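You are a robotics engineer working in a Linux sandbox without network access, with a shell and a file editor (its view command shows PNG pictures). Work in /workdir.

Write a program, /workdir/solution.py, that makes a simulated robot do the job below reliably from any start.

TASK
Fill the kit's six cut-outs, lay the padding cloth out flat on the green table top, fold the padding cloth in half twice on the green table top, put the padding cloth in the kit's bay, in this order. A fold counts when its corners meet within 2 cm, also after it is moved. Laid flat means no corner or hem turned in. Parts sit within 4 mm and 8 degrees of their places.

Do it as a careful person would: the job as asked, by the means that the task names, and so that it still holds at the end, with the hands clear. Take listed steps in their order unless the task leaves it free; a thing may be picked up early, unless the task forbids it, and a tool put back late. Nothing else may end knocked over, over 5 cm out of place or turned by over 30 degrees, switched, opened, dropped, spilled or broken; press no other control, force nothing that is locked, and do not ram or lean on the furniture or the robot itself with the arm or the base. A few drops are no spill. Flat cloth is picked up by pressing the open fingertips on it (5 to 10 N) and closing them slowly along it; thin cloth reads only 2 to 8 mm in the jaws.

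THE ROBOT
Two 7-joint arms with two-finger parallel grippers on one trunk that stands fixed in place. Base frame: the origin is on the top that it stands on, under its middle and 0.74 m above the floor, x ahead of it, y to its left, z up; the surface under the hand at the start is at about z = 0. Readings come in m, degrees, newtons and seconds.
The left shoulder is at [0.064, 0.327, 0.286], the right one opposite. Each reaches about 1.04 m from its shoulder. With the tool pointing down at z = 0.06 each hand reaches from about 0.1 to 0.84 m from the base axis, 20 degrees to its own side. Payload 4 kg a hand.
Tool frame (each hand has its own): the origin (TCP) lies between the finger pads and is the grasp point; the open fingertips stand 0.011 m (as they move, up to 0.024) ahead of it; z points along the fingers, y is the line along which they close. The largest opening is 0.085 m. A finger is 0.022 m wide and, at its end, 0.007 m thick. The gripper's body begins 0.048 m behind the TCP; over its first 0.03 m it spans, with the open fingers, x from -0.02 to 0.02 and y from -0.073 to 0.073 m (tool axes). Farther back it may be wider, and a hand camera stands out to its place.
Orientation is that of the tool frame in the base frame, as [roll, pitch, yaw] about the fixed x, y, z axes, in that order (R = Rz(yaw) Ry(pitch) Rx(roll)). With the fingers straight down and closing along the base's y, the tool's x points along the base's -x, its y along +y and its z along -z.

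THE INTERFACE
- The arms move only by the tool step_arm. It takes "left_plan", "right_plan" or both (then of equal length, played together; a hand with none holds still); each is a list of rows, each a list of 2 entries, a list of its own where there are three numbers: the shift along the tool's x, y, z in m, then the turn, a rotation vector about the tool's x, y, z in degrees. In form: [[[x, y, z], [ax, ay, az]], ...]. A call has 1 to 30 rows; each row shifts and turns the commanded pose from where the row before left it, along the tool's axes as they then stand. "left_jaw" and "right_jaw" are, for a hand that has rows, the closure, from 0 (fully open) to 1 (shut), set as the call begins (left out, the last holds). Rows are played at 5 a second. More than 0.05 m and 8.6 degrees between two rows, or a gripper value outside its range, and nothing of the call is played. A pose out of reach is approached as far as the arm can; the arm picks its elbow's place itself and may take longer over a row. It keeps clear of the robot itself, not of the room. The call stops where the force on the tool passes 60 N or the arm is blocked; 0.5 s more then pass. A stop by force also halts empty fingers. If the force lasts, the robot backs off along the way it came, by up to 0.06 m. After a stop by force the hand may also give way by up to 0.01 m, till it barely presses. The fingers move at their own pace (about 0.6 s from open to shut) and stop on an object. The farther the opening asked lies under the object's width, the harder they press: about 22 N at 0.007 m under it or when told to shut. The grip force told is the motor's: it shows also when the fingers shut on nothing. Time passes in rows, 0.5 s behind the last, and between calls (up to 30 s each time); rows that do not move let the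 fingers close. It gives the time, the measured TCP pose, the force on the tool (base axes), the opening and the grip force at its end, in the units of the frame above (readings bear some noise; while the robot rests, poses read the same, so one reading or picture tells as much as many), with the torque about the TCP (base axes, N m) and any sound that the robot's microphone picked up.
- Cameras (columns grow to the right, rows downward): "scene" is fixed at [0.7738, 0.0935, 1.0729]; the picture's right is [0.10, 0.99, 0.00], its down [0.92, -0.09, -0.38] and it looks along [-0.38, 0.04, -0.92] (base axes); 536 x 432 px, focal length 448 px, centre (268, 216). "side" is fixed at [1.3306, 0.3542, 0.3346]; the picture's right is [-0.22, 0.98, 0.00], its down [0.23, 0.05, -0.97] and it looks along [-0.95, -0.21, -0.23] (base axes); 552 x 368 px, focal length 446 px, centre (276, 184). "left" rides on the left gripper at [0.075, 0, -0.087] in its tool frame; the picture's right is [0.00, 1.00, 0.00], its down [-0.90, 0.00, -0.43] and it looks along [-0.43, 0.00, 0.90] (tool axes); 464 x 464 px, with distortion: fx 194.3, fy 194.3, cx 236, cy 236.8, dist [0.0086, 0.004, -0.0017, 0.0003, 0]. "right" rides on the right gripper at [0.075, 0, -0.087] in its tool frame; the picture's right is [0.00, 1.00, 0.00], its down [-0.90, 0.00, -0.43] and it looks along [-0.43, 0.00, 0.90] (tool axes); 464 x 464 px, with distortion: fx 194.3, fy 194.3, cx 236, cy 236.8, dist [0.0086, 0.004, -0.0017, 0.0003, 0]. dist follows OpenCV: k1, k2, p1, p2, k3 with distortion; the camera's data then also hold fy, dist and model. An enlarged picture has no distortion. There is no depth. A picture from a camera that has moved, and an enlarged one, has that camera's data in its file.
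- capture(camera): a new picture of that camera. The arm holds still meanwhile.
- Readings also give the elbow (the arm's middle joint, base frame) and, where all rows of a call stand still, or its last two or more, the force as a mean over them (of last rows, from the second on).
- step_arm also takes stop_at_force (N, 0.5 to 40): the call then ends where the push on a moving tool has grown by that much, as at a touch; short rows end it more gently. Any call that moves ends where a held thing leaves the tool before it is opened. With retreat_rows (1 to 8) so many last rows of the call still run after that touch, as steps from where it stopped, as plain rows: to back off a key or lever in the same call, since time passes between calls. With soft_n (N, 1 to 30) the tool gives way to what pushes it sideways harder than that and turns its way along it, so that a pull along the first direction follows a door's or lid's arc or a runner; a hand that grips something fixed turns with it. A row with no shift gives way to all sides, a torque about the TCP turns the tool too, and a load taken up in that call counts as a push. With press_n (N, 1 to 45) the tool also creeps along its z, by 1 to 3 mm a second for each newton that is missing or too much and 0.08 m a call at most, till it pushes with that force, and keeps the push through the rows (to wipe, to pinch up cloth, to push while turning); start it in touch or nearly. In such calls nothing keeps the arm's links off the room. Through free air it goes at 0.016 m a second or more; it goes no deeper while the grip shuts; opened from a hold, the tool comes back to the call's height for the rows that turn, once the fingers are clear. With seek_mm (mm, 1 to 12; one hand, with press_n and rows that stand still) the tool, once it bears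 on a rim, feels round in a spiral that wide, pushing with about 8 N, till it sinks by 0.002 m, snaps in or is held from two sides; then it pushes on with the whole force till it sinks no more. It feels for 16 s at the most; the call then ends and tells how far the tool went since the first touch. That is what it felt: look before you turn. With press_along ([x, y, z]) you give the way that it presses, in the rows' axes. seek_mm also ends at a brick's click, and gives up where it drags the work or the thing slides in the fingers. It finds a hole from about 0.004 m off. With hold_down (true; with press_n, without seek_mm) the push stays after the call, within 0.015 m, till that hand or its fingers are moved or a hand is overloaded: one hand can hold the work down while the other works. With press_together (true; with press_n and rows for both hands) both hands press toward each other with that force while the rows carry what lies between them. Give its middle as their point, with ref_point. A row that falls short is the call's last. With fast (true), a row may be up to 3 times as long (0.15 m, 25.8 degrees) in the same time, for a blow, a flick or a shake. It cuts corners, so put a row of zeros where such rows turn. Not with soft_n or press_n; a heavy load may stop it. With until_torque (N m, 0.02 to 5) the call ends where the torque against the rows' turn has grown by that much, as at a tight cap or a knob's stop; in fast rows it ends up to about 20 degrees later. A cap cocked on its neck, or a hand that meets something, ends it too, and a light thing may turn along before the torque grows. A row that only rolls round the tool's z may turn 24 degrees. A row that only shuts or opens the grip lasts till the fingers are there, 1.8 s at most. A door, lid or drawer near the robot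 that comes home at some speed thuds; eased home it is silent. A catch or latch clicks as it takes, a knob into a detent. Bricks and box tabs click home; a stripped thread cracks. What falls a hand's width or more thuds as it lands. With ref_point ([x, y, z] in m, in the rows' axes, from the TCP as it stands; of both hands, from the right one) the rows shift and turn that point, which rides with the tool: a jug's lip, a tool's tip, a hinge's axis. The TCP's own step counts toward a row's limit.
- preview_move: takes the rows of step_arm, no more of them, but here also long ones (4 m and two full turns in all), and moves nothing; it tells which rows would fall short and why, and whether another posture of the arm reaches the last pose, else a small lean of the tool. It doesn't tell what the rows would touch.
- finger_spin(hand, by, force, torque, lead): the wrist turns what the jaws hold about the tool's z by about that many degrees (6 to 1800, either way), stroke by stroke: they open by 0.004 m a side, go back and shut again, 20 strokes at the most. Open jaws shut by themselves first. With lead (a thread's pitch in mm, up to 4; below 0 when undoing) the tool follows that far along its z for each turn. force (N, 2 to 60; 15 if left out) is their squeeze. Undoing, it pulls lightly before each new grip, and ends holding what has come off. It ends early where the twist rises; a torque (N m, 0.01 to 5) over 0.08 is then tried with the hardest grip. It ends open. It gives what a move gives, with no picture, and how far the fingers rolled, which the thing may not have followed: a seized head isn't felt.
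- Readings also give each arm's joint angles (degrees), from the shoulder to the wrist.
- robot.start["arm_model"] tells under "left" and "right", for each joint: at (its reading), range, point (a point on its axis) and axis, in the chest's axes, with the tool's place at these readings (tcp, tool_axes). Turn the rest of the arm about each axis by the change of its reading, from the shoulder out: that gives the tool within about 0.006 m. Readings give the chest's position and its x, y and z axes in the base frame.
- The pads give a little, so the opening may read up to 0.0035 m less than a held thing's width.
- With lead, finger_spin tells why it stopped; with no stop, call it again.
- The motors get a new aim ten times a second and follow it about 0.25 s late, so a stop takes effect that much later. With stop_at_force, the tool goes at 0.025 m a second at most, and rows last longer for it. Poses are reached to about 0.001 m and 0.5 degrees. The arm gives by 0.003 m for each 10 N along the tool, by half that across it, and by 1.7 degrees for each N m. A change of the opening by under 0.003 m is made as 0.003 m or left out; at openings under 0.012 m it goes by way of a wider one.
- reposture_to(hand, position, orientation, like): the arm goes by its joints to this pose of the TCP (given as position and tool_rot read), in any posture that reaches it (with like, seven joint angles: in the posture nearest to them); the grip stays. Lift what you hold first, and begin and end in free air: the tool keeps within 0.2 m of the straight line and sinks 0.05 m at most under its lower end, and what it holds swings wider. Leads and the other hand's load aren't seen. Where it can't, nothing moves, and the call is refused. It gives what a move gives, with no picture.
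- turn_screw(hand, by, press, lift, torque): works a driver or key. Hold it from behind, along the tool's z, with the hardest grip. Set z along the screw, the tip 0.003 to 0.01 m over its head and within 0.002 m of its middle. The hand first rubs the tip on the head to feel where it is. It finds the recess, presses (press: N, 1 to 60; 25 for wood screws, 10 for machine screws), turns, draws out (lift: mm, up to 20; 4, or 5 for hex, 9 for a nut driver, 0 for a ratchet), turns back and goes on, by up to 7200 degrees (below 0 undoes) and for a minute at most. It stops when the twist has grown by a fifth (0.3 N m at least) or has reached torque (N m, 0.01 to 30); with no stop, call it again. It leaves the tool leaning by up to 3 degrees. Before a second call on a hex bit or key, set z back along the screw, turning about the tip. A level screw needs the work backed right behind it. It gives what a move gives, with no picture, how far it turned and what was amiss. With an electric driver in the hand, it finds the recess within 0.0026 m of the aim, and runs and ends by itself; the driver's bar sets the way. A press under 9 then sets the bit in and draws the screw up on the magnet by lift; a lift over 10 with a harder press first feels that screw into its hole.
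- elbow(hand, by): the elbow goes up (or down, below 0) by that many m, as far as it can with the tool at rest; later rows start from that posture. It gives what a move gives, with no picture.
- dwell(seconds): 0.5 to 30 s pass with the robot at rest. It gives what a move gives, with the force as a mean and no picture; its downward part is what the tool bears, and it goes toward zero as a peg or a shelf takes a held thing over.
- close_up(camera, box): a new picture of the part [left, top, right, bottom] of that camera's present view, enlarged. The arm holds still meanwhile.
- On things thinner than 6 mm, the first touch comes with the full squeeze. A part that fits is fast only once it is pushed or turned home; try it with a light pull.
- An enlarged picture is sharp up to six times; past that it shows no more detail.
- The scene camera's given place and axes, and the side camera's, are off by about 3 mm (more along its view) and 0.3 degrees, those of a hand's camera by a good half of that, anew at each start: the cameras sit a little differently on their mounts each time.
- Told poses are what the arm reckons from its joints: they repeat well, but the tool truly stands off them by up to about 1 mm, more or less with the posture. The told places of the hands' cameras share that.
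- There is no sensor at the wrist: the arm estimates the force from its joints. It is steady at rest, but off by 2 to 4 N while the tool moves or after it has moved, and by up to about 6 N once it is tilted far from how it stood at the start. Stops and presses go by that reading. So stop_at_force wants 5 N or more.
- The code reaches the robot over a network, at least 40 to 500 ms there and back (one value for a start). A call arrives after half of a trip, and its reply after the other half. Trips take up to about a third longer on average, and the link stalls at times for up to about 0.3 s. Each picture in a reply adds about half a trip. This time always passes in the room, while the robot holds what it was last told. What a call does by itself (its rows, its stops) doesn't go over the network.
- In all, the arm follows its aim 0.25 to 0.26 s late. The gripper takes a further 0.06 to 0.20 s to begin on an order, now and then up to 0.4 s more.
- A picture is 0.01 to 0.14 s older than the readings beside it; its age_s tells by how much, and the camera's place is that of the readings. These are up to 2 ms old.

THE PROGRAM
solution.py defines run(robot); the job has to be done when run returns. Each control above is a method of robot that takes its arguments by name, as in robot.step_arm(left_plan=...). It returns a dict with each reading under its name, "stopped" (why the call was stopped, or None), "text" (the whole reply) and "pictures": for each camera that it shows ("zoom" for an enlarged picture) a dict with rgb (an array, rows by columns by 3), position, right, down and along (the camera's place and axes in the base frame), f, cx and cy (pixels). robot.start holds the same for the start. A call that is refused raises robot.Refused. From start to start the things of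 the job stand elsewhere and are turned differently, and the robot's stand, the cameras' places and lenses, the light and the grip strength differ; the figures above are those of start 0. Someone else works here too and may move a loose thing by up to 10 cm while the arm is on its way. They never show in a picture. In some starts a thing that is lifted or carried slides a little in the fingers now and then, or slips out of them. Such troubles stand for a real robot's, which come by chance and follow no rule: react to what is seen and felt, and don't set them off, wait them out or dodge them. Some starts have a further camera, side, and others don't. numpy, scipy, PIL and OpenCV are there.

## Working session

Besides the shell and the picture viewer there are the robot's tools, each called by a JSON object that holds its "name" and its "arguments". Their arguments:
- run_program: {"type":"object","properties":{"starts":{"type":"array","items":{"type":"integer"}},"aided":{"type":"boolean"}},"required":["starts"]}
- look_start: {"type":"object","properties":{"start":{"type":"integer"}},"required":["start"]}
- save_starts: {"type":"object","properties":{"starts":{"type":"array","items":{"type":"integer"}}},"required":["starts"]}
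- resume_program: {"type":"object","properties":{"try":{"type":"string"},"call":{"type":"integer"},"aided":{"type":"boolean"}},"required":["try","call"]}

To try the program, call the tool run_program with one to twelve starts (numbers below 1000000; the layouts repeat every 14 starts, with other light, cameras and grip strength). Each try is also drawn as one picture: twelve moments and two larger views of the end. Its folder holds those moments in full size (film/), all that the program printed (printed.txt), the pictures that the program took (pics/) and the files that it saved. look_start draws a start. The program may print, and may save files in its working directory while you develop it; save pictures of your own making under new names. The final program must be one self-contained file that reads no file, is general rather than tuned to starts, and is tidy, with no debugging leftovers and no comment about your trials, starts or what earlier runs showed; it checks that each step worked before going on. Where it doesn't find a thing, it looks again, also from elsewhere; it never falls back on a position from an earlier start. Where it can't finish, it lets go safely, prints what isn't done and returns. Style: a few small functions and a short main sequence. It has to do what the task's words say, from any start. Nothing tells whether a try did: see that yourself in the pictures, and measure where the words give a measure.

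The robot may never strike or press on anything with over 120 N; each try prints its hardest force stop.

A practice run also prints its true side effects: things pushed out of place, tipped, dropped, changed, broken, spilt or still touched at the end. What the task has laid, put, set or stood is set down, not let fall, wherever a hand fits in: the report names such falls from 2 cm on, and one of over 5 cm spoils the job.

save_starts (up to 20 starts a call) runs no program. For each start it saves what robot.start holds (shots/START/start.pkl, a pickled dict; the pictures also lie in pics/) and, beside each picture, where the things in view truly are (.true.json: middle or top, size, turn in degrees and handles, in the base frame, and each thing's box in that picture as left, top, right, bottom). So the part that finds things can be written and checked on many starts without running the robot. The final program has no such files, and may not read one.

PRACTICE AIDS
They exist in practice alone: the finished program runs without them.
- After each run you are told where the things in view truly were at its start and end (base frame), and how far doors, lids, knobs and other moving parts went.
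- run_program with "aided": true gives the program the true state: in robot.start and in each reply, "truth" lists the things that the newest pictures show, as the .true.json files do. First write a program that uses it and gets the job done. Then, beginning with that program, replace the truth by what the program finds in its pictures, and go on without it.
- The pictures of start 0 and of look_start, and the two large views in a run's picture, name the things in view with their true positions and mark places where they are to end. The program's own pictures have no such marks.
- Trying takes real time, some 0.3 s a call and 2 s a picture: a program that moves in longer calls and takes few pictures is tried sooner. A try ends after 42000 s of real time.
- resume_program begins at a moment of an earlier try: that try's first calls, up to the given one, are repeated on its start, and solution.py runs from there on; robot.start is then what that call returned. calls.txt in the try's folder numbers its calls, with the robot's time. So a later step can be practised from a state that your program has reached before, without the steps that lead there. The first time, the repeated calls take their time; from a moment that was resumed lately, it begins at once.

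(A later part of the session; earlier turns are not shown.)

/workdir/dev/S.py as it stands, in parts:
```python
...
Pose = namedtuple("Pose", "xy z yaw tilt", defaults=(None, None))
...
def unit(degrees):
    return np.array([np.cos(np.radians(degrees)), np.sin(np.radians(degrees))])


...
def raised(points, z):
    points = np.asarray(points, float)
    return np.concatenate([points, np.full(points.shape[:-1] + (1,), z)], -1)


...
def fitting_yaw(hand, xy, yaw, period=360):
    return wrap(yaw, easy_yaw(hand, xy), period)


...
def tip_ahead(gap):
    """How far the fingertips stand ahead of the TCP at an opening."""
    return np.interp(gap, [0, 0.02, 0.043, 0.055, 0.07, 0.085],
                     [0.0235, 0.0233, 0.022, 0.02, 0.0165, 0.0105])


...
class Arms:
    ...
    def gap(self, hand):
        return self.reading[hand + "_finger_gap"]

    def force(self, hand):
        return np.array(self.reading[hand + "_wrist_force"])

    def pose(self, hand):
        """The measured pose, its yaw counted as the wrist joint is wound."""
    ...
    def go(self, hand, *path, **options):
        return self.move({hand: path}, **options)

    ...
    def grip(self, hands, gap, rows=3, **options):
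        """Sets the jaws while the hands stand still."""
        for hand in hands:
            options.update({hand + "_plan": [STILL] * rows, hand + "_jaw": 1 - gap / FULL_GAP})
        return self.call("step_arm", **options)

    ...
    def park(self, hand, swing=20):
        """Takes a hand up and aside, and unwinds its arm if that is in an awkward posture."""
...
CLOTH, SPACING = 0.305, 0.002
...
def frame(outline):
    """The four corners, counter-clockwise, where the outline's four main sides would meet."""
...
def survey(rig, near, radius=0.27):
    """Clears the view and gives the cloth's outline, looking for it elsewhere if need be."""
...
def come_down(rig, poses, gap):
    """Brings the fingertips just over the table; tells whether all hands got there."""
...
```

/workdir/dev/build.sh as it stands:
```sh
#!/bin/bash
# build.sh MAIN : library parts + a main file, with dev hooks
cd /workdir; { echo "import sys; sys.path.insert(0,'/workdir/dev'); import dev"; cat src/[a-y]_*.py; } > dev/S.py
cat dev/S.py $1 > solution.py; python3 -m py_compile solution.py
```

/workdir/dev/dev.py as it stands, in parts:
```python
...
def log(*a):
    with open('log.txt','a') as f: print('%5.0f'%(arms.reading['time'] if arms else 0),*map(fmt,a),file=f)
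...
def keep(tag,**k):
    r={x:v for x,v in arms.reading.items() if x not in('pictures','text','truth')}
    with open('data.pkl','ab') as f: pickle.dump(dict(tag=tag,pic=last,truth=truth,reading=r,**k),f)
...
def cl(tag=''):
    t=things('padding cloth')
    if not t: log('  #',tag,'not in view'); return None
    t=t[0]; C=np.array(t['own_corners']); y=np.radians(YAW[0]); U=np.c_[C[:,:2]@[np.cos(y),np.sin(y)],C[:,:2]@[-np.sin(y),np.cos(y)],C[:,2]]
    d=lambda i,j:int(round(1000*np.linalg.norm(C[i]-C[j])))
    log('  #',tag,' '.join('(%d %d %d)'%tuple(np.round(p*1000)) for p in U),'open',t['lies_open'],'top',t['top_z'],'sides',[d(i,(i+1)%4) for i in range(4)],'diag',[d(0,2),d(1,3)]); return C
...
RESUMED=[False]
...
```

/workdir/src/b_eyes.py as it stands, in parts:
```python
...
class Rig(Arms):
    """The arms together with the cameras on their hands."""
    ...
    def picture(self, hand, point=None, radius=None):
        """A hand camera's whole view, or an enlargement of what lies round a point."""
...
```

```bash
cd /workdir; cat > dev/sm.sh <<'E'
#!/bin/bash
# sm.sh RUN [pattern] : compact summary of the cloth stage
for d in $(ls -d /workdir/runs/$1_* | sort -t t -k3 -n); do echo "== $(basename $d) $(tail -1 $d/calls.txt) $(tail -1 $d/printed.txt | cut -c1-150)"; grep -E "${2:-FAILED|CLOTH|SURVEY|RESULT|short|stopped|FLAT|real}" $d/log.txt | sed -E 's/(\([-0-9]+ [-0-9]+ [-0-9]+\) ){4}//' | cut -c1-${3:-130}; done
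E
chmod +x dev/sm.sh; dev/sm.sh 052 'FAILED|CLOTH|SURVEY|RESULT|FLAT|real' 90
```

```text
== 052_start0 528 1178.0 s step_arm 
  361 CLOTH calls [188] real 331.4
  385   # SURVEY 0 area 0.21 open 0.21 top 0.056 sides [100 71 141 154] diag [170 127]
  467   # SURVEY 1 area 0.59 open 0.56 top 0.031 sides [187 310 251 286] diag [125 377]
  530   # SURVEY 2 area 1.05 open 0.97 top 0.019 sides [304 309 268 306] diag [442 395]
  572   # SURVEY 3 area 0.99 open 0.91 top 0.015 sides [299 303 249 268] diag [416 371]
  615   # SURVEY 4 area 1.00 open 0.92 top 0.015 sides [302 303 242 264] diag [424 353]
  658   # SURVEY 5 area 0.96 open 0.89 top 0.018 sides [298 306 227 257] diag [426 330]
  701   # SURVEY 6 area 0.31 open 0.3 top 0.049 sides [137 111 215 218] diag [121 111]
  874   # SURVEY 7 area 0.56 open 0.52 top 0.03 sides [298 182 237 68] diag [192 303]
  930   # SURVEY 8 area 0.28 open 0.27 top 0.043 sides [281 32 185 101] diag [280 190]
 1012   # SURVEY 9 area 0.64 open 0.61 top 0.032 sides [307 211 90 280] diag [365 207]
 1064   # SURVEY 10 area 0.65 open 0.61 top 0.03 sides [279 216 92 270] diag [357 200]
 1131   # SURVEY 11 area 0.98 open 0.9 top 0.022 sides [257 306 308 295] diag [429 394]
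 1178 FAILED the cloth could not be laid out flat
 1178 real 2122
== 052_start2 318 648.5 s step_arm 
  313 CLOTH calls [168] real 279.8
  336   # SURVEY 0 area 0.23 open 0.24 top 0.071 sides [109 108 169 142] diag [217 120]
  417   # SURVEY 1 area 0.59 open 0.56 top 0.031 sides [235 234 307 241] diag [340 73]
  479   # SURVEY 2 area 1.02 open 0.97 top 0.016 sides [312 311 292 291] diag [437 416]
  512   # SURVEY 3 area 1.05 open 0.99 top 0.015 sides [314 314 305 294] diag [442 426]
  512 FLAT calls [258]
  562 RESULT fold1 [10 20]
  605 RESULT fold2 max 55
  645 RESULT bay max 92
  648 real 1034
== 052_start3 698 1500.6 s step_arm 
  405 CLOTH calls [211] real 359.2
  425   # SURVEY 0 area 0.23 open 0.22 top 0.062 sides [104 84 154 177] diag [187 144]
  539   # SURVEY 1 area 0.53 open 0.5 top 0.032 sides [194 279 188 292] diag [121 373]
  597   # SURVEY 2 area 0.33 open 0.32 top 0.039 sides [31 298 39 294] diag [300 291]
  706   # SURVEY 3 area 0.39 open 0.38 top 0.04 sides [268 208 216 141] diag [103 407]
  858   # SURVEY 4 area 0.38 open 0.37 top 0.035 sides [234 107 160 130] diag [275 105]
  944   # SURVEY 5 area 0.38 open 0.38 top 0.044 sides [184 177 166 169] diag [326 39]
 1066   # SURVEY 6 area 0.52 open 0.5 top 0.031 sides [294 246 278 226] diag [394 73]
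 1129   # SURVEY 7 area 0.41 open 0.39 top 0.04 sides [275 43 279 49] diag [306 252]
 1192   # SURVEY 8 area 0.37 open 0.35 top 0.031 sides [286 66 299 44] diag [317 275]
 1229   # SURVEY 9 area 0.39 open 0.38 top 0.03 sides [293 61 299 67] diag [321 282]
 1388   # SURVEY 10 area 0.36 open 0.36 top 0.027 sides [184 249 229 216] diag [407 165]
 1463   # SURVEY 11 area 0.42 open 0.4 top 0.037 sides [241 258 229 178] diag [396 104]
 1501 FAILED the cloth could not be laid out flat
 1501 real 3143
== 052_start4 348 654.8 s step_arm 
  223 CLOTH calls [140] real 211.1
  243   # SURVEY 0 area 0.23 open 0.22 top 0.061 sides [103 76 168 162] diag [178 149]
  355   # SURVEY 1 area 0.52 open 0.49 top 0.03 sides [211 305 249 297] diag [397 98]
  407   # SURVEY 2 area 0.56 open 0.54 top 0.02 sides [205 311 256 301] diag [420 101]
  461   # SURVEY 3 area 1.03 open 0.96 top 0.017 sides [299 316 293 277] diag [408 429]
  498   # SURVEY 4 area 0.99 open 0.93 top 0.016 sides [290 314 306 274] diag [421 415]
  531   # SURVEY 5 area 1.02 open 0.95 top 0.016 sides [295 315 312 280] diag [422 427]
  531 FLAT calls [288]
  578 RESULT fold1 [13 30]
  614 RESULT fold2 max 211
  651 RESULT bay max 93
  655 real 1229
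== 052_start5 327 702.7 s step_arm 
  290 CLOTH calls [148] real 261.1
  312   # SURVEY 0 area 0.24 open 0.23 top 0.062 sides [92 81 139 159] diag [171 136]
  432   # SURVEY 1 area 0.48 open 0.47 top 0.032 sides [271 155 239 289] diag [426 149]
  496   # SURVEY 2 area 0.98 open 0.91 top 0.018 sides [237 314 296 287] diag [385 414]
  560   # SURVEY 3 area 1.01 open 0.94 top 0.015 sides [310 284 301 311] diag [433 419]
  560 FLAT calls [265]
  616 RESULT fold1 [19 35]
  656 RESULT fold2 max 248
  699 RESULT bay max 223
  703 real 1228
== 052_start6 643 1264.8 s capture 
  350 FAILED no loose buckle was found
  541 CLOTH calls [292] real 513.8
  559   # SURVEY 0 area 0.24 open 0.23 top 0.058 sides [89 85 160 159] diag [171 150]
  602   # SURVEY 1 area 0.28 open 0.27 top 0.075 sides [12 128 164 186] diag [124 178]
  711   # SURVEY 2 area 0.58 open 0.56 top 0.026 sides [308 296 266 261] diag [414 58]
  767   # SURVEY 3 area 0.39 open 0.37 top 0.043 sides [297 117 303 55] diag [322 299]
  833   # SURVEY 4 area 0.31 open 0.3 top 0.046 sides [125 48 166 119] diag [85 214]
  974   # SURVEY 5 area 0.55 open 0.52 top 0.027 sides [297 194 306 221] diag [121 403]
 1032   # SURVEY 6 area 0.33 open 0.32 top 0.039 sides [293 44 300 71] diag [317 286]
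 1095   # SURVEY 7 area 0.33 open 0.32 top 0.045 sides [121 171 144 173] diag [53 283]
 1134   # SURVEY 8 area 0.34 open 0.33 top 0.045 sides [121 176 141 175] diag [57 287]
 1265 FAILED the cloth was not found
 1265 real 2290
== 052_start9 798 1674.0 s step_arm 
  277 CLOTH calls [151] real 254.9
  299   # SURVEY 0 area 0.26 open 0.25 top 0.058 sides [94 105 179 162] diag [196 158]
  454   # SURVEY 1 area 0.35 open 0.34 top 0.034 sides [255 116 109 288] diag [347 44]
  576   # SURVEY 2 area 0.38 open 0.38 top 0.026 sides [199 278 267 251] diag [427 54]
  692   # SURVEY 3 area 0.37 open 0.37 top 0.027 sides [229 249 224 256] diag [420 30]
  808   # SURVEY 4 area 0.35 open 0.35 top 0.032 sides [200 234 244 213] diag [401 28]
  934   # SURVEY 5 area 0.41 open 0.39 top 0.03 sides [224 245 239 207] diag [372 23]
 1010   # SURVEY 6 area 0.45 open 0.43 top 0.029 sides [259 252 258 263] diag [392 7]
 1063   # SURVEY 7 area 0.38 open 0.36 top 0.037 sides [234 60 291 53] diag [285 248]
 1213   # SURVEY 8 area 0.27 open 0.28 top 0.053 sides [109 219 278 108] diag [304 64]
 1340   # SURVEY 9 area 0.35 open 0.34 top 0.028 sides [268 171 239 213] diag [428 69]
 1485   # SURVEY 10 area 0.47 open 0.44 top 0.032 sides [55 210 125 247] diag [157 302]
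 1631   # SURVEY 11 area 0.61 open 0.57 top 0.033 sides [295 205 294 294] diag [90 387]
 1674 FAILED the cloth could not be laid out flat
 1674 real 4569
== 052_start13 875 1929.8 s step_arm 
  389 FAILED no loose guard was found
  397 CLOTH calls [217] real 359
  416   # SURVEY 0 area 0.18 open 0.2 top 0.074 sides [103 102 142 144] diag [202 119]
  587   # SURVEY 1 area 0.33 open 0.33 top 0.036 sides [177 216 281 116] diag [392 74]
  675   # SURVEY 2 area 0.34 open 0.33 top 0.035 sides [196 219 292 134] diag [390 75]
  840   # SURVEY 3 area 0.38 open 0.37 top 0.026 sides [178 249 307 90] diag [392 91]
 1002   # SURVEY 4 area 0.34 open 0.32 top 0.044 sides [26 277 164 225] diag [300 212]
 1132   # SURVEY 5 area 0.34 open 0.34 top 0.022 sides [258 243 204 256] diag [438 55]
 1223   # SURVEY 6 area 0.28 open 0.29 top 0.042 sides [164 285 248 162] diag [408 79]
 1398   # SURVEY 7 area 0.53 open 0.51 top 0.036 sides [267 271 294 186] diag [398 83]
 1480   # SURVEY 8 area 0.32 open 0.31 top 0.041 sides [269 154 139 273] diag [408 35]
 1608   # SURVEY 9 area 0.48 open 0.45 top 0.034 sides [276 153 241 264] diag [423 115]
 1734   # SURVEY 10 area 0.60 open 0.57 top 0.024 sides [194 287 289 303] diag [427 116]
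 1786   # SURVEY 11 area 0.31 open 0.29 top 0.048 sides [60 272 83 268] diag [307 246]
 1930 FAILED the cloth could not be laid out flat
 1930 real 5039
```

```bash
cd /workdir && ROW=1 python3 dev/vw.py 9 200 cloth '052_start0@1:10' '052_start3@1:10' '052_start6@1:10' '052_start9@1:10' '052_start13@1:10' '052_start2@1:10' '052_start4@1:10' '052_start5@1:10'
```

```text
(no output)
```

View /workdir/dev/m1.png

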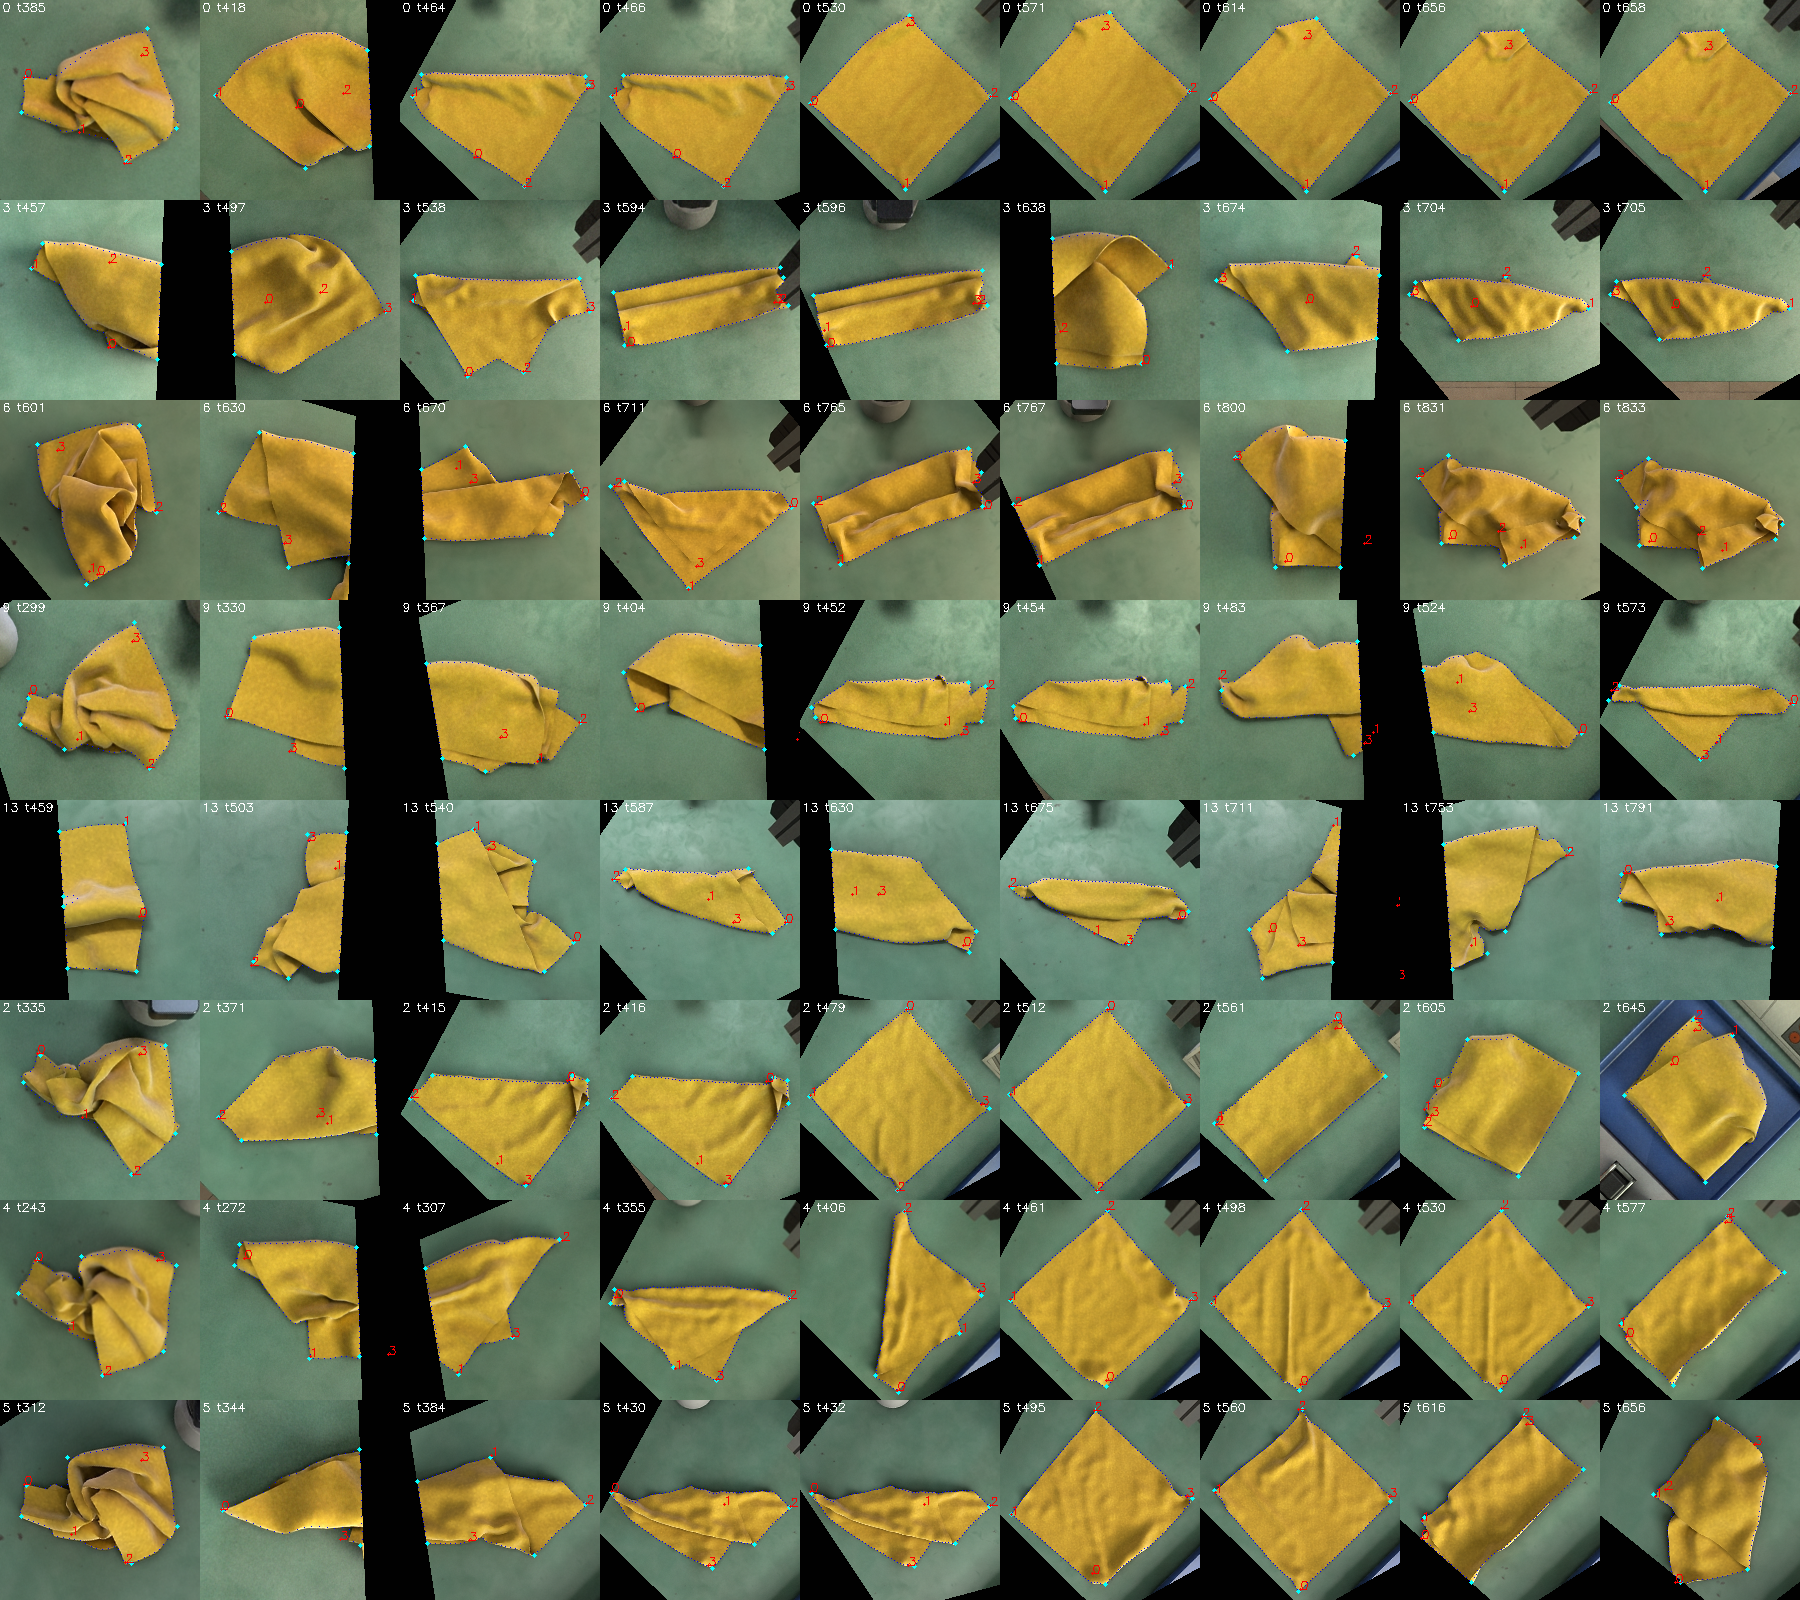

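```bash
cd /workdir/runs && awk '$1>=538 && $1<=597' 052_start3/log.txt | cut -c1-210; echo; awk '$1>=711 && $1<=767' 052_start6/log.txt | cut -c1-210; echo;  awk '$1>=1134' 052_start6/log.txt | cut -c1-210 | head -30; echo; awk '$1>=512' 052_start2/log.txt | cut -c1-200; for s in 4 5; do echo; awk '/FLAT/{f=1} f' 052_start$s/log.txt | cut -c1-200; done
```

```text
  539   # SURVEY 1 area 0.53 (446 -61 1) (290 -177 4) (438 60 1) (308 196 4) open 0.5 top 0.032 sides [194 279 188 292] diag [121 373]
  539 frame [151. 202. 411. 239.] [341. 316.] missing [ 1.  2. 40. 22.] fill 1.01
  539 hem cost 1.688
  539 hem [ 0.447  -0.0586] [0.3113 0.1993] 89.16 87.37 c0@2mm c3@4mm way 0 turn -27.75
  558   pinched [[left 0.0025 23.7 [0.2999 0.1768] 192] [right 0.0025 23.9 [ 0.4223 -0.0498] 210.9]]
  558   # pinched (433 -44 2) (287 -179 5) (439 58 1) (293 174 20) open 0.47 top 0.034 sides [199 282 187 260] diag [102 353]
  565    stopped: stopped in row 19 (left hand): the arm was blocked (arm near the other arm); the commanded pose is now the measured one
  577 reposture right [-46.6 46.7 -78.8 54.7 48.6 106.7 -10]
  597   # SURVEY 2 area 0.33 (276 -117 1) (245 -122 1) (194 172 1) (193 162 39) open 0.32 top 0.039 sides [31 298 39 294] diag [300 291]
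  597 frame [315.  90. 324. 109.] [336. 332.] missing [7. 9. 8. 2.] fill 0.9833
  597 hem cost 1.779

  711   # SURVEY 2 area 0.58 (287 223 1) (482 -15 1) (242 -188 18) (427 3 2) open 0.56 top 0.026 sides [308 296 266 261] diag [414 58]
  711 frame [ 306.  359.  929. 1397.] [ 468. 1218.] missing [ 10.   3.  51. 972.] fill 1.11
  711 hem cost 0.6562
  711 hem [ 0.4798 -0.0153] [0.2896 0.2243] 90.69 89.34 c1@2mm c0@2mm way 0 turn -38.44
  730   pinched [[left 0.0019 42.7 [0.2904 0.1964] 213.6] [right 0.0024 42.8 [ 0.4539 -0.008 ] 218.7]]
  730   # pinched (304 206 4) (468 3 1) (246 -198 14) (430 1 2) open 0.55 top 0.032 sides [261 300 271 241] diag [408 38]
  737    stopped: stopped in row 19 (left hand): the arm was blocked (arm near the other arm); the commanded pose is now the measured one
  749 reposture right [-46.8 46.9 -78.7 54.8 48.2 106.3 -9.7]
  767   # SURVEY 3 area 0.39 (216 191 1) (318 -88 1) (209 -131 7) (166 169 1) open 0.37 top 0.043 sides [297 117 303 55] diag [322 299]
  767 frame [288. 122. 319. 120.] [334. 319.] missing [ 1.  1. 16.  3.] fill 0.9877
  767 hem cost 0.6743
  767 tip left [ 0.208  -0.1339] 88.82 c2@3mm

 1134   # SURVEY 8 area 0.34 (402 112 1) (383 231 16) (425 60 4) (340 -52 1) open 0.33 top 0.045 sides [121 176 141 175] diag [57 287]
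 1134 frame [280. 118. 308. 130.] [258. 369.] missing [ 3. 16.  7. 27.] fill 1.011
 1134 hem cost 2.337
 1134 tip left [0.3946 0.2713] 87.14 c1@41mm
 1153   pinched [[left 0.0036 5.7 [0.3774 0.2474] 232.7]]
 1153   # pinched (400 118 1) (380 238 0) (425 64 6) (343 -51 1) open 0.31 top 0.052 sides [122 180 141 178] diag [60 291]
 1161   # hang (421 -196 223) (362 -228 403) (298 -214 268) (368 -227 148) open 0.11 top 0.451 sides [192 150 140 97] diag [132 255]
 1167   # drawn (399 52 1) (375 216 3) (227 126 5) (316 -13 15) open 0.33 top 0.05 sides [166 173 165 106] diag [187 237]
 1170 trailing [ 0.3135 -0.0102] 97.19 0.2446 c3@3mm
 1182   pinched [[right 0.0019 42 [0.3174 0.0195] 263.4]]
 1182   # pinched (402 54 1) (375 216 3) (227 127 5) (313 -11 15) open 0.31 top 0.048 sides [164 173 163 111] diag [190 236]
 1196   # hang (377 217 168) (364 263 64) (360 196 188) (366 172 429) open 0.16 top 0.445 sides [114 141 242 265] diag [34 376]
 1202   # drawn (378 -37 14) (385 158 6) (377 -25 1) (361 -260 21) open 0.54 top 0.033 sides [195 183 236 224] diag [18 419]
 1205 trailing [0.3849 0.1594] 94.13 0.3869 c1@1mm
 1217   pinched [[left 0.0012 42.6 [0.336  0.0906] 95.3]]
 1217   # pinched (378 -37 14) (383 153 10) (377 -25 1) (361 -259 21) open 0.51 top 0.034 sides [190 178 235 223] diag [18 413]
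 1222   # laid (479 -3 31) (546 176 179) (508 42 72) (515 -191 254) open 0.19 top 0.26 sides [242 176 296 294] diag [67 376]
 1265 FAILED the cloth was not found
 1265 real 2290

  512   # SURVEY 3 area 1.05 (137 -24 2) (115 -337 1) (429 -356 1) (430 -51 10) open 0.99 top 0.015 sides [314 314 305 294] diag [442 426]
  512 frame [308. 313. 318. 318.] [448. 440.] missing [4. 7. 6. 5.] fill 0.9959
  512 FLAT calls [258]
  512 fold at [0.3346 0.0619] 131.9 [n [-152. -157.  157.  142.] e [ 161. -153. -155.  150.]]
  531   pinched [[left 0.002 23.8 [0.2752 0.129 ] 131.9] [right 0.002 23.5 [ 0.3951 -0.0049] 131.9]]
  531   # pinched (158 -26 3) (135 -339 1) (411 -356 1) (416 -54 16) open 0.88 top 0.02 sides [313 276 302 261] diag [416 400]
  535   # hang (206 -30 29) (192 -333 25) (192 -342 23) (221 -41 37) open 0.08 top 0.183 sides [303 9 302 20] diag [312 294]
  562   # fold1 (245 -29 12) (218 -339 1) (224 -347 2) (258 -39 1) open 0.51 top 0.021 sides [311 10 310 20] diag [319 302]
  562 RESULT fold1 [10 20]
  562 frame [313. 157. 326. 159.] rect [161. 326.] missing [1 0 6 9] calls [280]
  562 fold at [0.3528 0.0818] -139.1 [n [ 158. -153. -161.  149.] e [74. 78. 72. 60.]]
  581   pinched [[left 0.004 4 [0.3537 0.0804] 220.7]]
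  581   # pinched (248 -46 12) (235 -331 1) (241 -340 2) (260 -53 1) open 0.44 top 0.045 sides [285 11 288 17] diag [294 279]
  585   # hang (271 -251 13) (266 -288 12) (279 -300 1) (290 -286 2) open 0.09 top 0.19 sides [38 20 18 41] diag [51 26]
  605   # fold2 (256 -218 2) (269 -249 1) (283 -264 15) (281 -248 8) open 0.24 top 0.029 sides [34 25 18 40] diag [55 14]
  605 RESULT fold2 max 55
  605 frame [163. 152. 162. 156.] rect [161. 168.] missing [4 4 21 9] calls [298]
  624   pinched [[left 0.0035 9.2 [0.2949 0.1512] 243.3]]
  624   # pinched (250 -212 1) (262 -228 3) (279 -253 21) (276 -239 10) open 0.22 top 0.035 sides [19 35 18 38] diag [54 19]
  629   # hang (565 -81 67) (534 -40 105) (521 -50 63) (533 -64 66) open 0.09 top 0.233 sides [64 45 18 36] diag [54 45]
  645   # bay (585 -111 5) (614 -24 5) (565 -45 10) (575 -57 9) open 0.24 top 0.037 sides [92 53 16 55] diag [70 51]
  645 RESULT bay max 92
  645 frame [160. 148. 169. 144.] rect [176. 162.] missing [1 5 20 7] calls [316]
  648 real 1034

  531 FLAT calls [288]
  531 fold at [0.3376 0.0747] 133.6 [n [ 147. -147. -158.  154.] e [-131. -154.  162.  149.]]
  552   pinched [[left 0.002 37.5 [0.2755 0.1393] 133.4] [right 0.002 37.4 [0.3998 0.0092] 133.8]]
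  552   # pinched (426 -326 1) (156 -335 1) (158 -21 1) (427 -37 5) open 0.86 top 0.026 sides [271 314 269 289] diag [406 403]
  556   # hang (190 -317 26) (187 -318 20) (215 -27 22) (228 -40 25) open 0.1 top 0.179 sides [7 293 19 280] diag [292 281]
  578   # fold1 (272 -344 14) (245 -337 2) (245 -28 4) (250 -40 1) open 0.51 top 0.029 sides [30 309 13 306] diag [317 298]
  578 RESULT fold1 [13 30]
  578 frame [157. 314. 158. 323.] rect [165. 324.] missing [15 1 1 4] calls [310]
  578 fold at [0.3601 0.0926] -135.2 [n [-155. -148.  161.  149.] e [47. 74. 76. 70.]]
  591   pinched [[left 0.002 37.4 [0.3608 0.0926] 224.9]]
  591   # pinched (264 -329 15) (237 -320 2) (234 -53 4) (241 -64 1) open 0.45 top 0.029 sides [31 267 14 266] diag [278 256]
  595   # hang (280 -342 16) (270 -296 21) (263 -297 21) (424 -182 1) open 0.2 top 0.183 sides [48 7 199 216] diag [49 192]
  614   # fold2 (317 -319 15) (234 -230 1) (218 -215 1) (424 -173 1) open 0.34 top 0.042 sides [123 22 211 182] diag [145 199]
  614 RESULT fold2 max 211
  614 frame [174. 265. 185. 171.] rect [187. 247.] missing [28 8 59 1] calls [328]
  631   pinched [[left 0.004 11.5 [0.3254 0.1534] 180.4]]
  631   # pinched (317 -307 15) (238 -205 6) (220 -192 1) (424 -171 1) open 0.31 top 0.041 sides [129 23 205 174] diag [151 190]
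  636   # hang (568 -159 34) (482 -113 99) (478 -65 105) (507 -91 13) open 0.13 top 0.242 sides [117 49 100 94] diag [148 92]
  651   # bay (566 -162 19) (597 -122 28) (595 -84 23) (530 -76 21) open 0.26 top 0.062 sides [51 38 65 93] diag [83 81]
  651 RESULT bay max 93
  651 frame [192. 124. 203. 155.] rect [208. 166.] missing [24 18 10 6] calls [346]
  655 real 1229

  560 FLAT calls [265]
  560 fold at [0.3527 0.0531] 132.8 [n [ 155. -154. -164.  136.] e [-152. -143.  140.  158.]]
  585   pinched [[left 0.0065 2.7 [0.2916 0.1173] 132.7] [right 0.0041 3.7 [ 0.4155 -0.0117] 133.2]]
  585   # pinched (422 -367 3) (149 -356 1) (146 -59 5) (413 -59 1) open 0.86 top 0.024 sides [273 296 267 308] diag [414 397]
  589   # hang (188 -358 24) (189 -344 18) (211 -61 18) (216 -62 26) open 0.11 top 0.177 sides [15 284 10 297] diag [298 284]
  616   # fold1 (263 -379 7) (239 -354 3) (233 -66 9) (252 -72 10) open 0.5 top 0.029 sides [35 287 19 307] diag [314 282]
  616 RESULT fold1 [19 35]
  616 frame [312. 159. 317. 151.] rect [160. 322.] missing [1 1 1 20] calls [287]
  616 fold at [0.3775 0.0682] -132.7 [n [-158. -132.  155.  149.] e [58. 81. 76. 58.]]
  632   pinched [[left 0.002 23.4 [0.3785 0.0681] 226.9]]
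  632   # pinched (262 -379 8) (237 -353 1) (230 -86 8) (248 -91 10) open 0.46 top 0.03 sides [37 267 19 288] diag [295 262]
  636   # hang (296 -384 15) (255 -314 24) (256 -313 21) (269 -136 1) open 0.2 top 0.181 sides [82 4 178 249] diag [82 180]
  656   # fold2 (373 -353 19) (256 -280 1) (259 -262 1) (306 -114 6) open 0.3 top 0.035 sides [139 19 155 248] diag [147 174]
  656 RESULT fold2 max 248
  656 frame [146. 184. 138. 294.] rect [165. 261.] missing [36 2 13 33] calls [305]
  672   pinched [[left 0.0041 23.7 [0.2855 0.0957] 234.5]]
  672   # pinched (375 -346 19) (236 -257 1) (244 -245 1) (308 -107 3) open 0.28 top 0.035 sides [166 14 153 249] diag [166 167]
  678   # hang (459 -146 7) (465 -49 189) (517 -62 198) (525 -174 11) open 0.11 top 0.312 sides [207 55 218 71] diag [217 226]
  699   # bay (491 -152 12) (688 -47 5) (690 -88 5) (509 -173 1) open 0.35 top 0.047 sides [223 40 200 29] diag [209 218]
  699 RESULT bay max 223
  699 frame [339. 154. 230. 139.] rect [304. 150.] missing [3 58 1 11] calls [325]
  703 real 1228
```

```bash
cd /workdir && cat >> dev/dev.py <<'E'
def variant():
    import os
    p='/workdir/dev/counter'; n=int(open(p).read()); open(p,'w').write(str(n+1)); return n
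E
cat > dev/x9.py <<'E'

def close(rig,h,pose,w,F,steps,rise=True,rows=2):
    come_down(rig,{h:pose._replace(z=0.0035+tip_ahead(w)+0.0015)},w); rig.grip([h],w,rows=5,press_n=F); G=[]
    for g in steps:
        rig.grip([h],g,rows=rows,press_n=F); G.append((round(rig.gap(h)*1000,1),round(rig.force(h)[2])))
    if rise:
        rig.go(h,rig.pose(h)._replace(z=rig.pose(h).z+0.0022)); rig.grip([h],0,rows=1)
    G.append((round(rig.gap(h)*1000,1),rig.reading[h+'_grasp_force']))
    rig.grip([h],0,rows=4); G.append((round(rig.gap(h)*1000,1),rig.reading[h+'_grasp_force'],rig.pose(h).z))
    return G
def slow(w,d=0.006): return list(np.arange(w-d,0.0045,-d))
V=[('w46 two',0.046,9,[0.005],True),('w46 slow',0.046,9,slow(0.046)+[0.005],True),('w70 slow',0.07,9,slow(0.07)+[0.005],True),
   ('w46 direct',0.046,9,[0],False),('w46 F5 slow',0.046,5,slow(0.046)+[0],False),('w70 direct',0.07,7,[0.05,0],False)]
def run(robot):
    n=dev.variant(); rig=Rig(robot); dev.RESUMED[0]=True; rig.park('right'); rig.park('left')
    F=frame(survey(rig,np.array([0.35,0.08]),0.24)); dev.cl('start'); c=F.mean(0); e=unit(132); nn=unit(42)
    for k,(a,b) in enumerate([(0,-0.045),(0.085,0.035),(-0.085,0.035),(0.085,-0.045),(-0.085,-0.045),(0,0.035)]):
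        name,w,Fo,steps,rise=V[(k+n*2+n//3)%6]; xy=c+a*e+b*nn; pose=Pose(xy,0,fitting_yaw('left',xy,42))
        G=close(rig,'left',pose,w,Fo,steps,rise); dev.log(name,(a,b),G)
        rig.go('left',Pose(xy,0.05),step=0.01); dev.log('   lifted gap',rig.gap('left'),rig.reading['left_grasp_force'])
        rig.picture('left',raised(xy,0.02),0.05); dev.keep('peek'); rig.go('left',Pose(xy,0.027),step=0.01)
        rig.grip(['left'],0,rows=3,press_n=4); rig.grip(['left'],w,rows=4,press_n=4); rig.rise(['left'],0.07); dev.cl('released')
E
echo 0 > dev/counter; dev/build.sh dev/x9.py
```

```text
(no output)
```

{"name": "resume_program", "arguments": {"try": "052_start2", "call": 280, "aided": true}}

```text
start 2: the program ran to its end; ended at 741 s after 113 calls; force stops 0; side effects: none; picture: runs/053_start2/film.png
truly, at the start (base frame, m): lashing coil middle [0.272, -0.099, 0.013], turned 132.0 degrees; small cam buckle middle [0.404, 0.258, 0.01], turned -103.0 degrees; edge guard middle [0.597, 0.06, 0.018], turned 175.0 degrees; lashing coil middle [0.449, 0.038, 0.013], turned 61.0 degrees; small cam buckle middle [0.395, 0.136, 0.01], turned -174.0 degrees; edge guard middle [0.478, -0.057, 0.018], turned -68.0 degrees; padding cloth middle [0.146, -0.069, 0.023], its own corners [[0.087, -0.166, 0.008], [0.177, -0.104, 0.009], [0.257, -0.032, 0.001], [0.088, -0.024, 0.001]], 24% lying open; green table top top [0.276, 0.163, 0.0], turned 45.0 degrees; kit's bay top [0.54, 0.365, 0.004], turned 45.0 degrees; leaflet middle [0.323, 0.475, 0.133], turned 44.0 degrees; kit tray middle [0.594, 0.311, 0.012], turned 45.0 degrees
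truly, at the end (base frame, m): lashing coil middle [0.598, 0.214, 0.029], turned 147.0 degrees; small cam buckle middle [0.65, 0.264, 0.026], turned 45.0 degrees; edge guard middle [0.746, 0.265, 0.034], turned 45.0 degrees; lashing coil middle [0.646, 0.166, 0.029], turned 50.0 degrees; small cam buckle middle [0.697, 0.217, 0.026], turned 45.0 degrees; edge guard middle [0.698, 0.313, 0.034], turned 44.0 degrees; padding cloth middle [0.35, 0.096, 0.006], its own corners [[0.212, 0.146, 0.007], [0.367, -0.049, 0.001], [0.385, -0.058, 0.006], [0.226, 0.182, 0.001]], 44% lying open; green table top top [0.276, 0.163, 0.0], turned 45.0 degrees; kit's bay top [0.54, 0.365, 0.004], turned 45.0 degrees; kit tray middle [0.594, 0.311, 0.012], turned 45.0 degrees; leaflet middle [0.323, 0.475, 0.133], turned 44.0 degrees
```

{"name": "resume_program", "arguments": {"try": "052_start2", "call": 280, "aided": true}}

```text
start 2: the program ran to its end; ended at 732 s after 113 calls; force stops 0; side effects: none; picture: runs/054_start2/film.png
truly, at the start (base frame, m): lashing coil middle [0.272, -0.099, 0.013], turned 132.0 degrees; small cam buckle middle [0.404, 0.258, 0.01], turned -103.0 degrees; edge guard middle [0.597, 0.06, 0.018], turned 175.0 degrees; lashing coil middle [0.449, 0.038, 0.013], turned 61.0 degrees; small cam buckle middle [0.395, 0.136, 0.01], turned -174.0 degrees; edge guard middle [0.478, -0.057, 0.018], turned -68.0 degrees; padding cloth middle [0.146, -0.069, 0.023], its own corners [[0.087, -0.166, 0.008], [0.177, -0.104, 0.009], [0.257, -0.032, 0.001], [0.088, -0.024, 0.001]], 24% lying open; green table top top [0.276, 0.163, 0.0], turned 45.0 degrees; kit's bay top [0.54, 0.365, 0.004], turned 45.0 degrees; leaflet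 middle [0.323, 0.475, 0.133], turned 44.0 degrees; kit tray middle [0.594, 0.311, 0.012], turned 45.0 degrees
truly, at the end (base frame, m): lashing coil middle [0.598, 0.214, 0.029], turned 147.0 degrees; small cam buckle middle [0.65, 0.264, 0.026], turned 45.0 degrees; edge guard middle [0.746, 0.265, 0.034], turned 45.0 degrees; lashing coil middle [0.646, 0.166, 0.029], turned 50.0 degrees; small cam buckle middle [0.697, 0.217, 0.026], turned 45.0 degrees; edge guard middle [0.698, 0.313, 0.034], turned 44.0 degrees; padding cloth middle [0.342, 0.077, 0.005], its own corners [[0.191, 0.128, 0.01], [0.389, -0.076, 0.002], [0.379, -0.075, 0.001], [0.217, 0.125, 0.001]], 45% lying open; green table top top [0.276, 0.163, 0.0], turned 45.0 degrees; kit's bay top [0.54, 0.365, 0.004], turned 45.0 degrees; kit tray middle [0.594, 0.311, 0.012], turned 45.0 degrees; leaflet middle [0.323, 0.475, 0.133], turned 44.0 degrees
```

```bash
cd /workdir; cat runs/053_start2/log.txt runs/054_start2/log.txt | grep -v '#' | cut -c1-220; python3 dev/vw.py 6 300 peek 053_start2 054_start2
```

```text
  590 w46 two [0 -0.045] [[5.3 8] [2.5 24.1] [2.5 24.1 0.0265]]
  592    lifted gap 0.0025 23.8
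  623 w46 slow [0.085 0.035] [[37.5 9] [34 10] [26 9] [20.8 10] [14.5 9] [8.5 9] [4.5 9] [4 6.2] [4 7.3 0.0268]]
  624    lifted gap 0.004 6.3
  660 w70 slow [-0.085 0.035] [[62.5 10] [57.5 10] [51.5 10] [44 10] [40.8 10] [34 9] [24.8 9] [21.5 9] [14.5 9] [9.2 10] [6 10] [3.2 24.3] [3.2 24.1 0.0269]]
  661    lifted gap 0.0032 24.3
  683 w46 direct [0.085 -0.045] [[3.2 9] [3.2 4.3] [3.2 4.6 0.0271]]
  684    lifted gap 0.0027 3.2
  709 w46 F5 slow [-0.085 -0.045] [[36.5 5] [34 6] [24.5 6] [20.8 5] [13.5 5] [10.7 6] [4 4] [4 23.3] [4 23.5 0.0274]]
  710    lifted gap 0.004 23.7
  733 w70 direct [0 0.035] [[48.8 7] [5.3 7] [5.3 4.5] [5.3 4.9 0.0265]]
  734    lifted gap 0.0045 2.8
  601 w70 slow [0 -0.045] [[62.8 9] [57.3 11] [50.8 11] [44.7 8] [38.7 8] [32.8 9] [26.5 9] [20.5 9] [15.5 8] [13.5 10] [12.7 8] [11.2 24] [11.2 23.4 0.0289]]
  603    lifted gap 0.0107 23.7
  621 w46 direct [0.085 0.035] [[4 9] [4 23.6] [4 23.6 0.0264]]
  622    lifted gap 0.004 23.8
  646 w46 F5 slow [-0.085 0.035] [[36.5 5] [34 6] [26 6] [20.5 4] [14 5] [8.8 4] [4.7 6] [4.7 16.6] [4.7 17.2 0.0268]]
  648    lifted gap 0.0047 17.3
  668 w70 direct [0.085 -0.045] [[47.3 8] [4 8] [4 24] [4 23.7 0.0267]]
  669    lifted gap 0.004 23.4
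  693 w46 two [-0.085 -0.045] [[7.3 10] [6.5 13] [6.5 12.2 0.0284]]
  695    lifted gap 0.004 24.1
  724 w46 slow [0 0.035] [[37.2 10] [32.8 7] [26.5 9] [20.5 10] [16.5 9] [8 9] [11.5 11] [4.7 23.1] [4.7 23.5 0.0265]]
  726    lifted gap 0.0047 24.2
```

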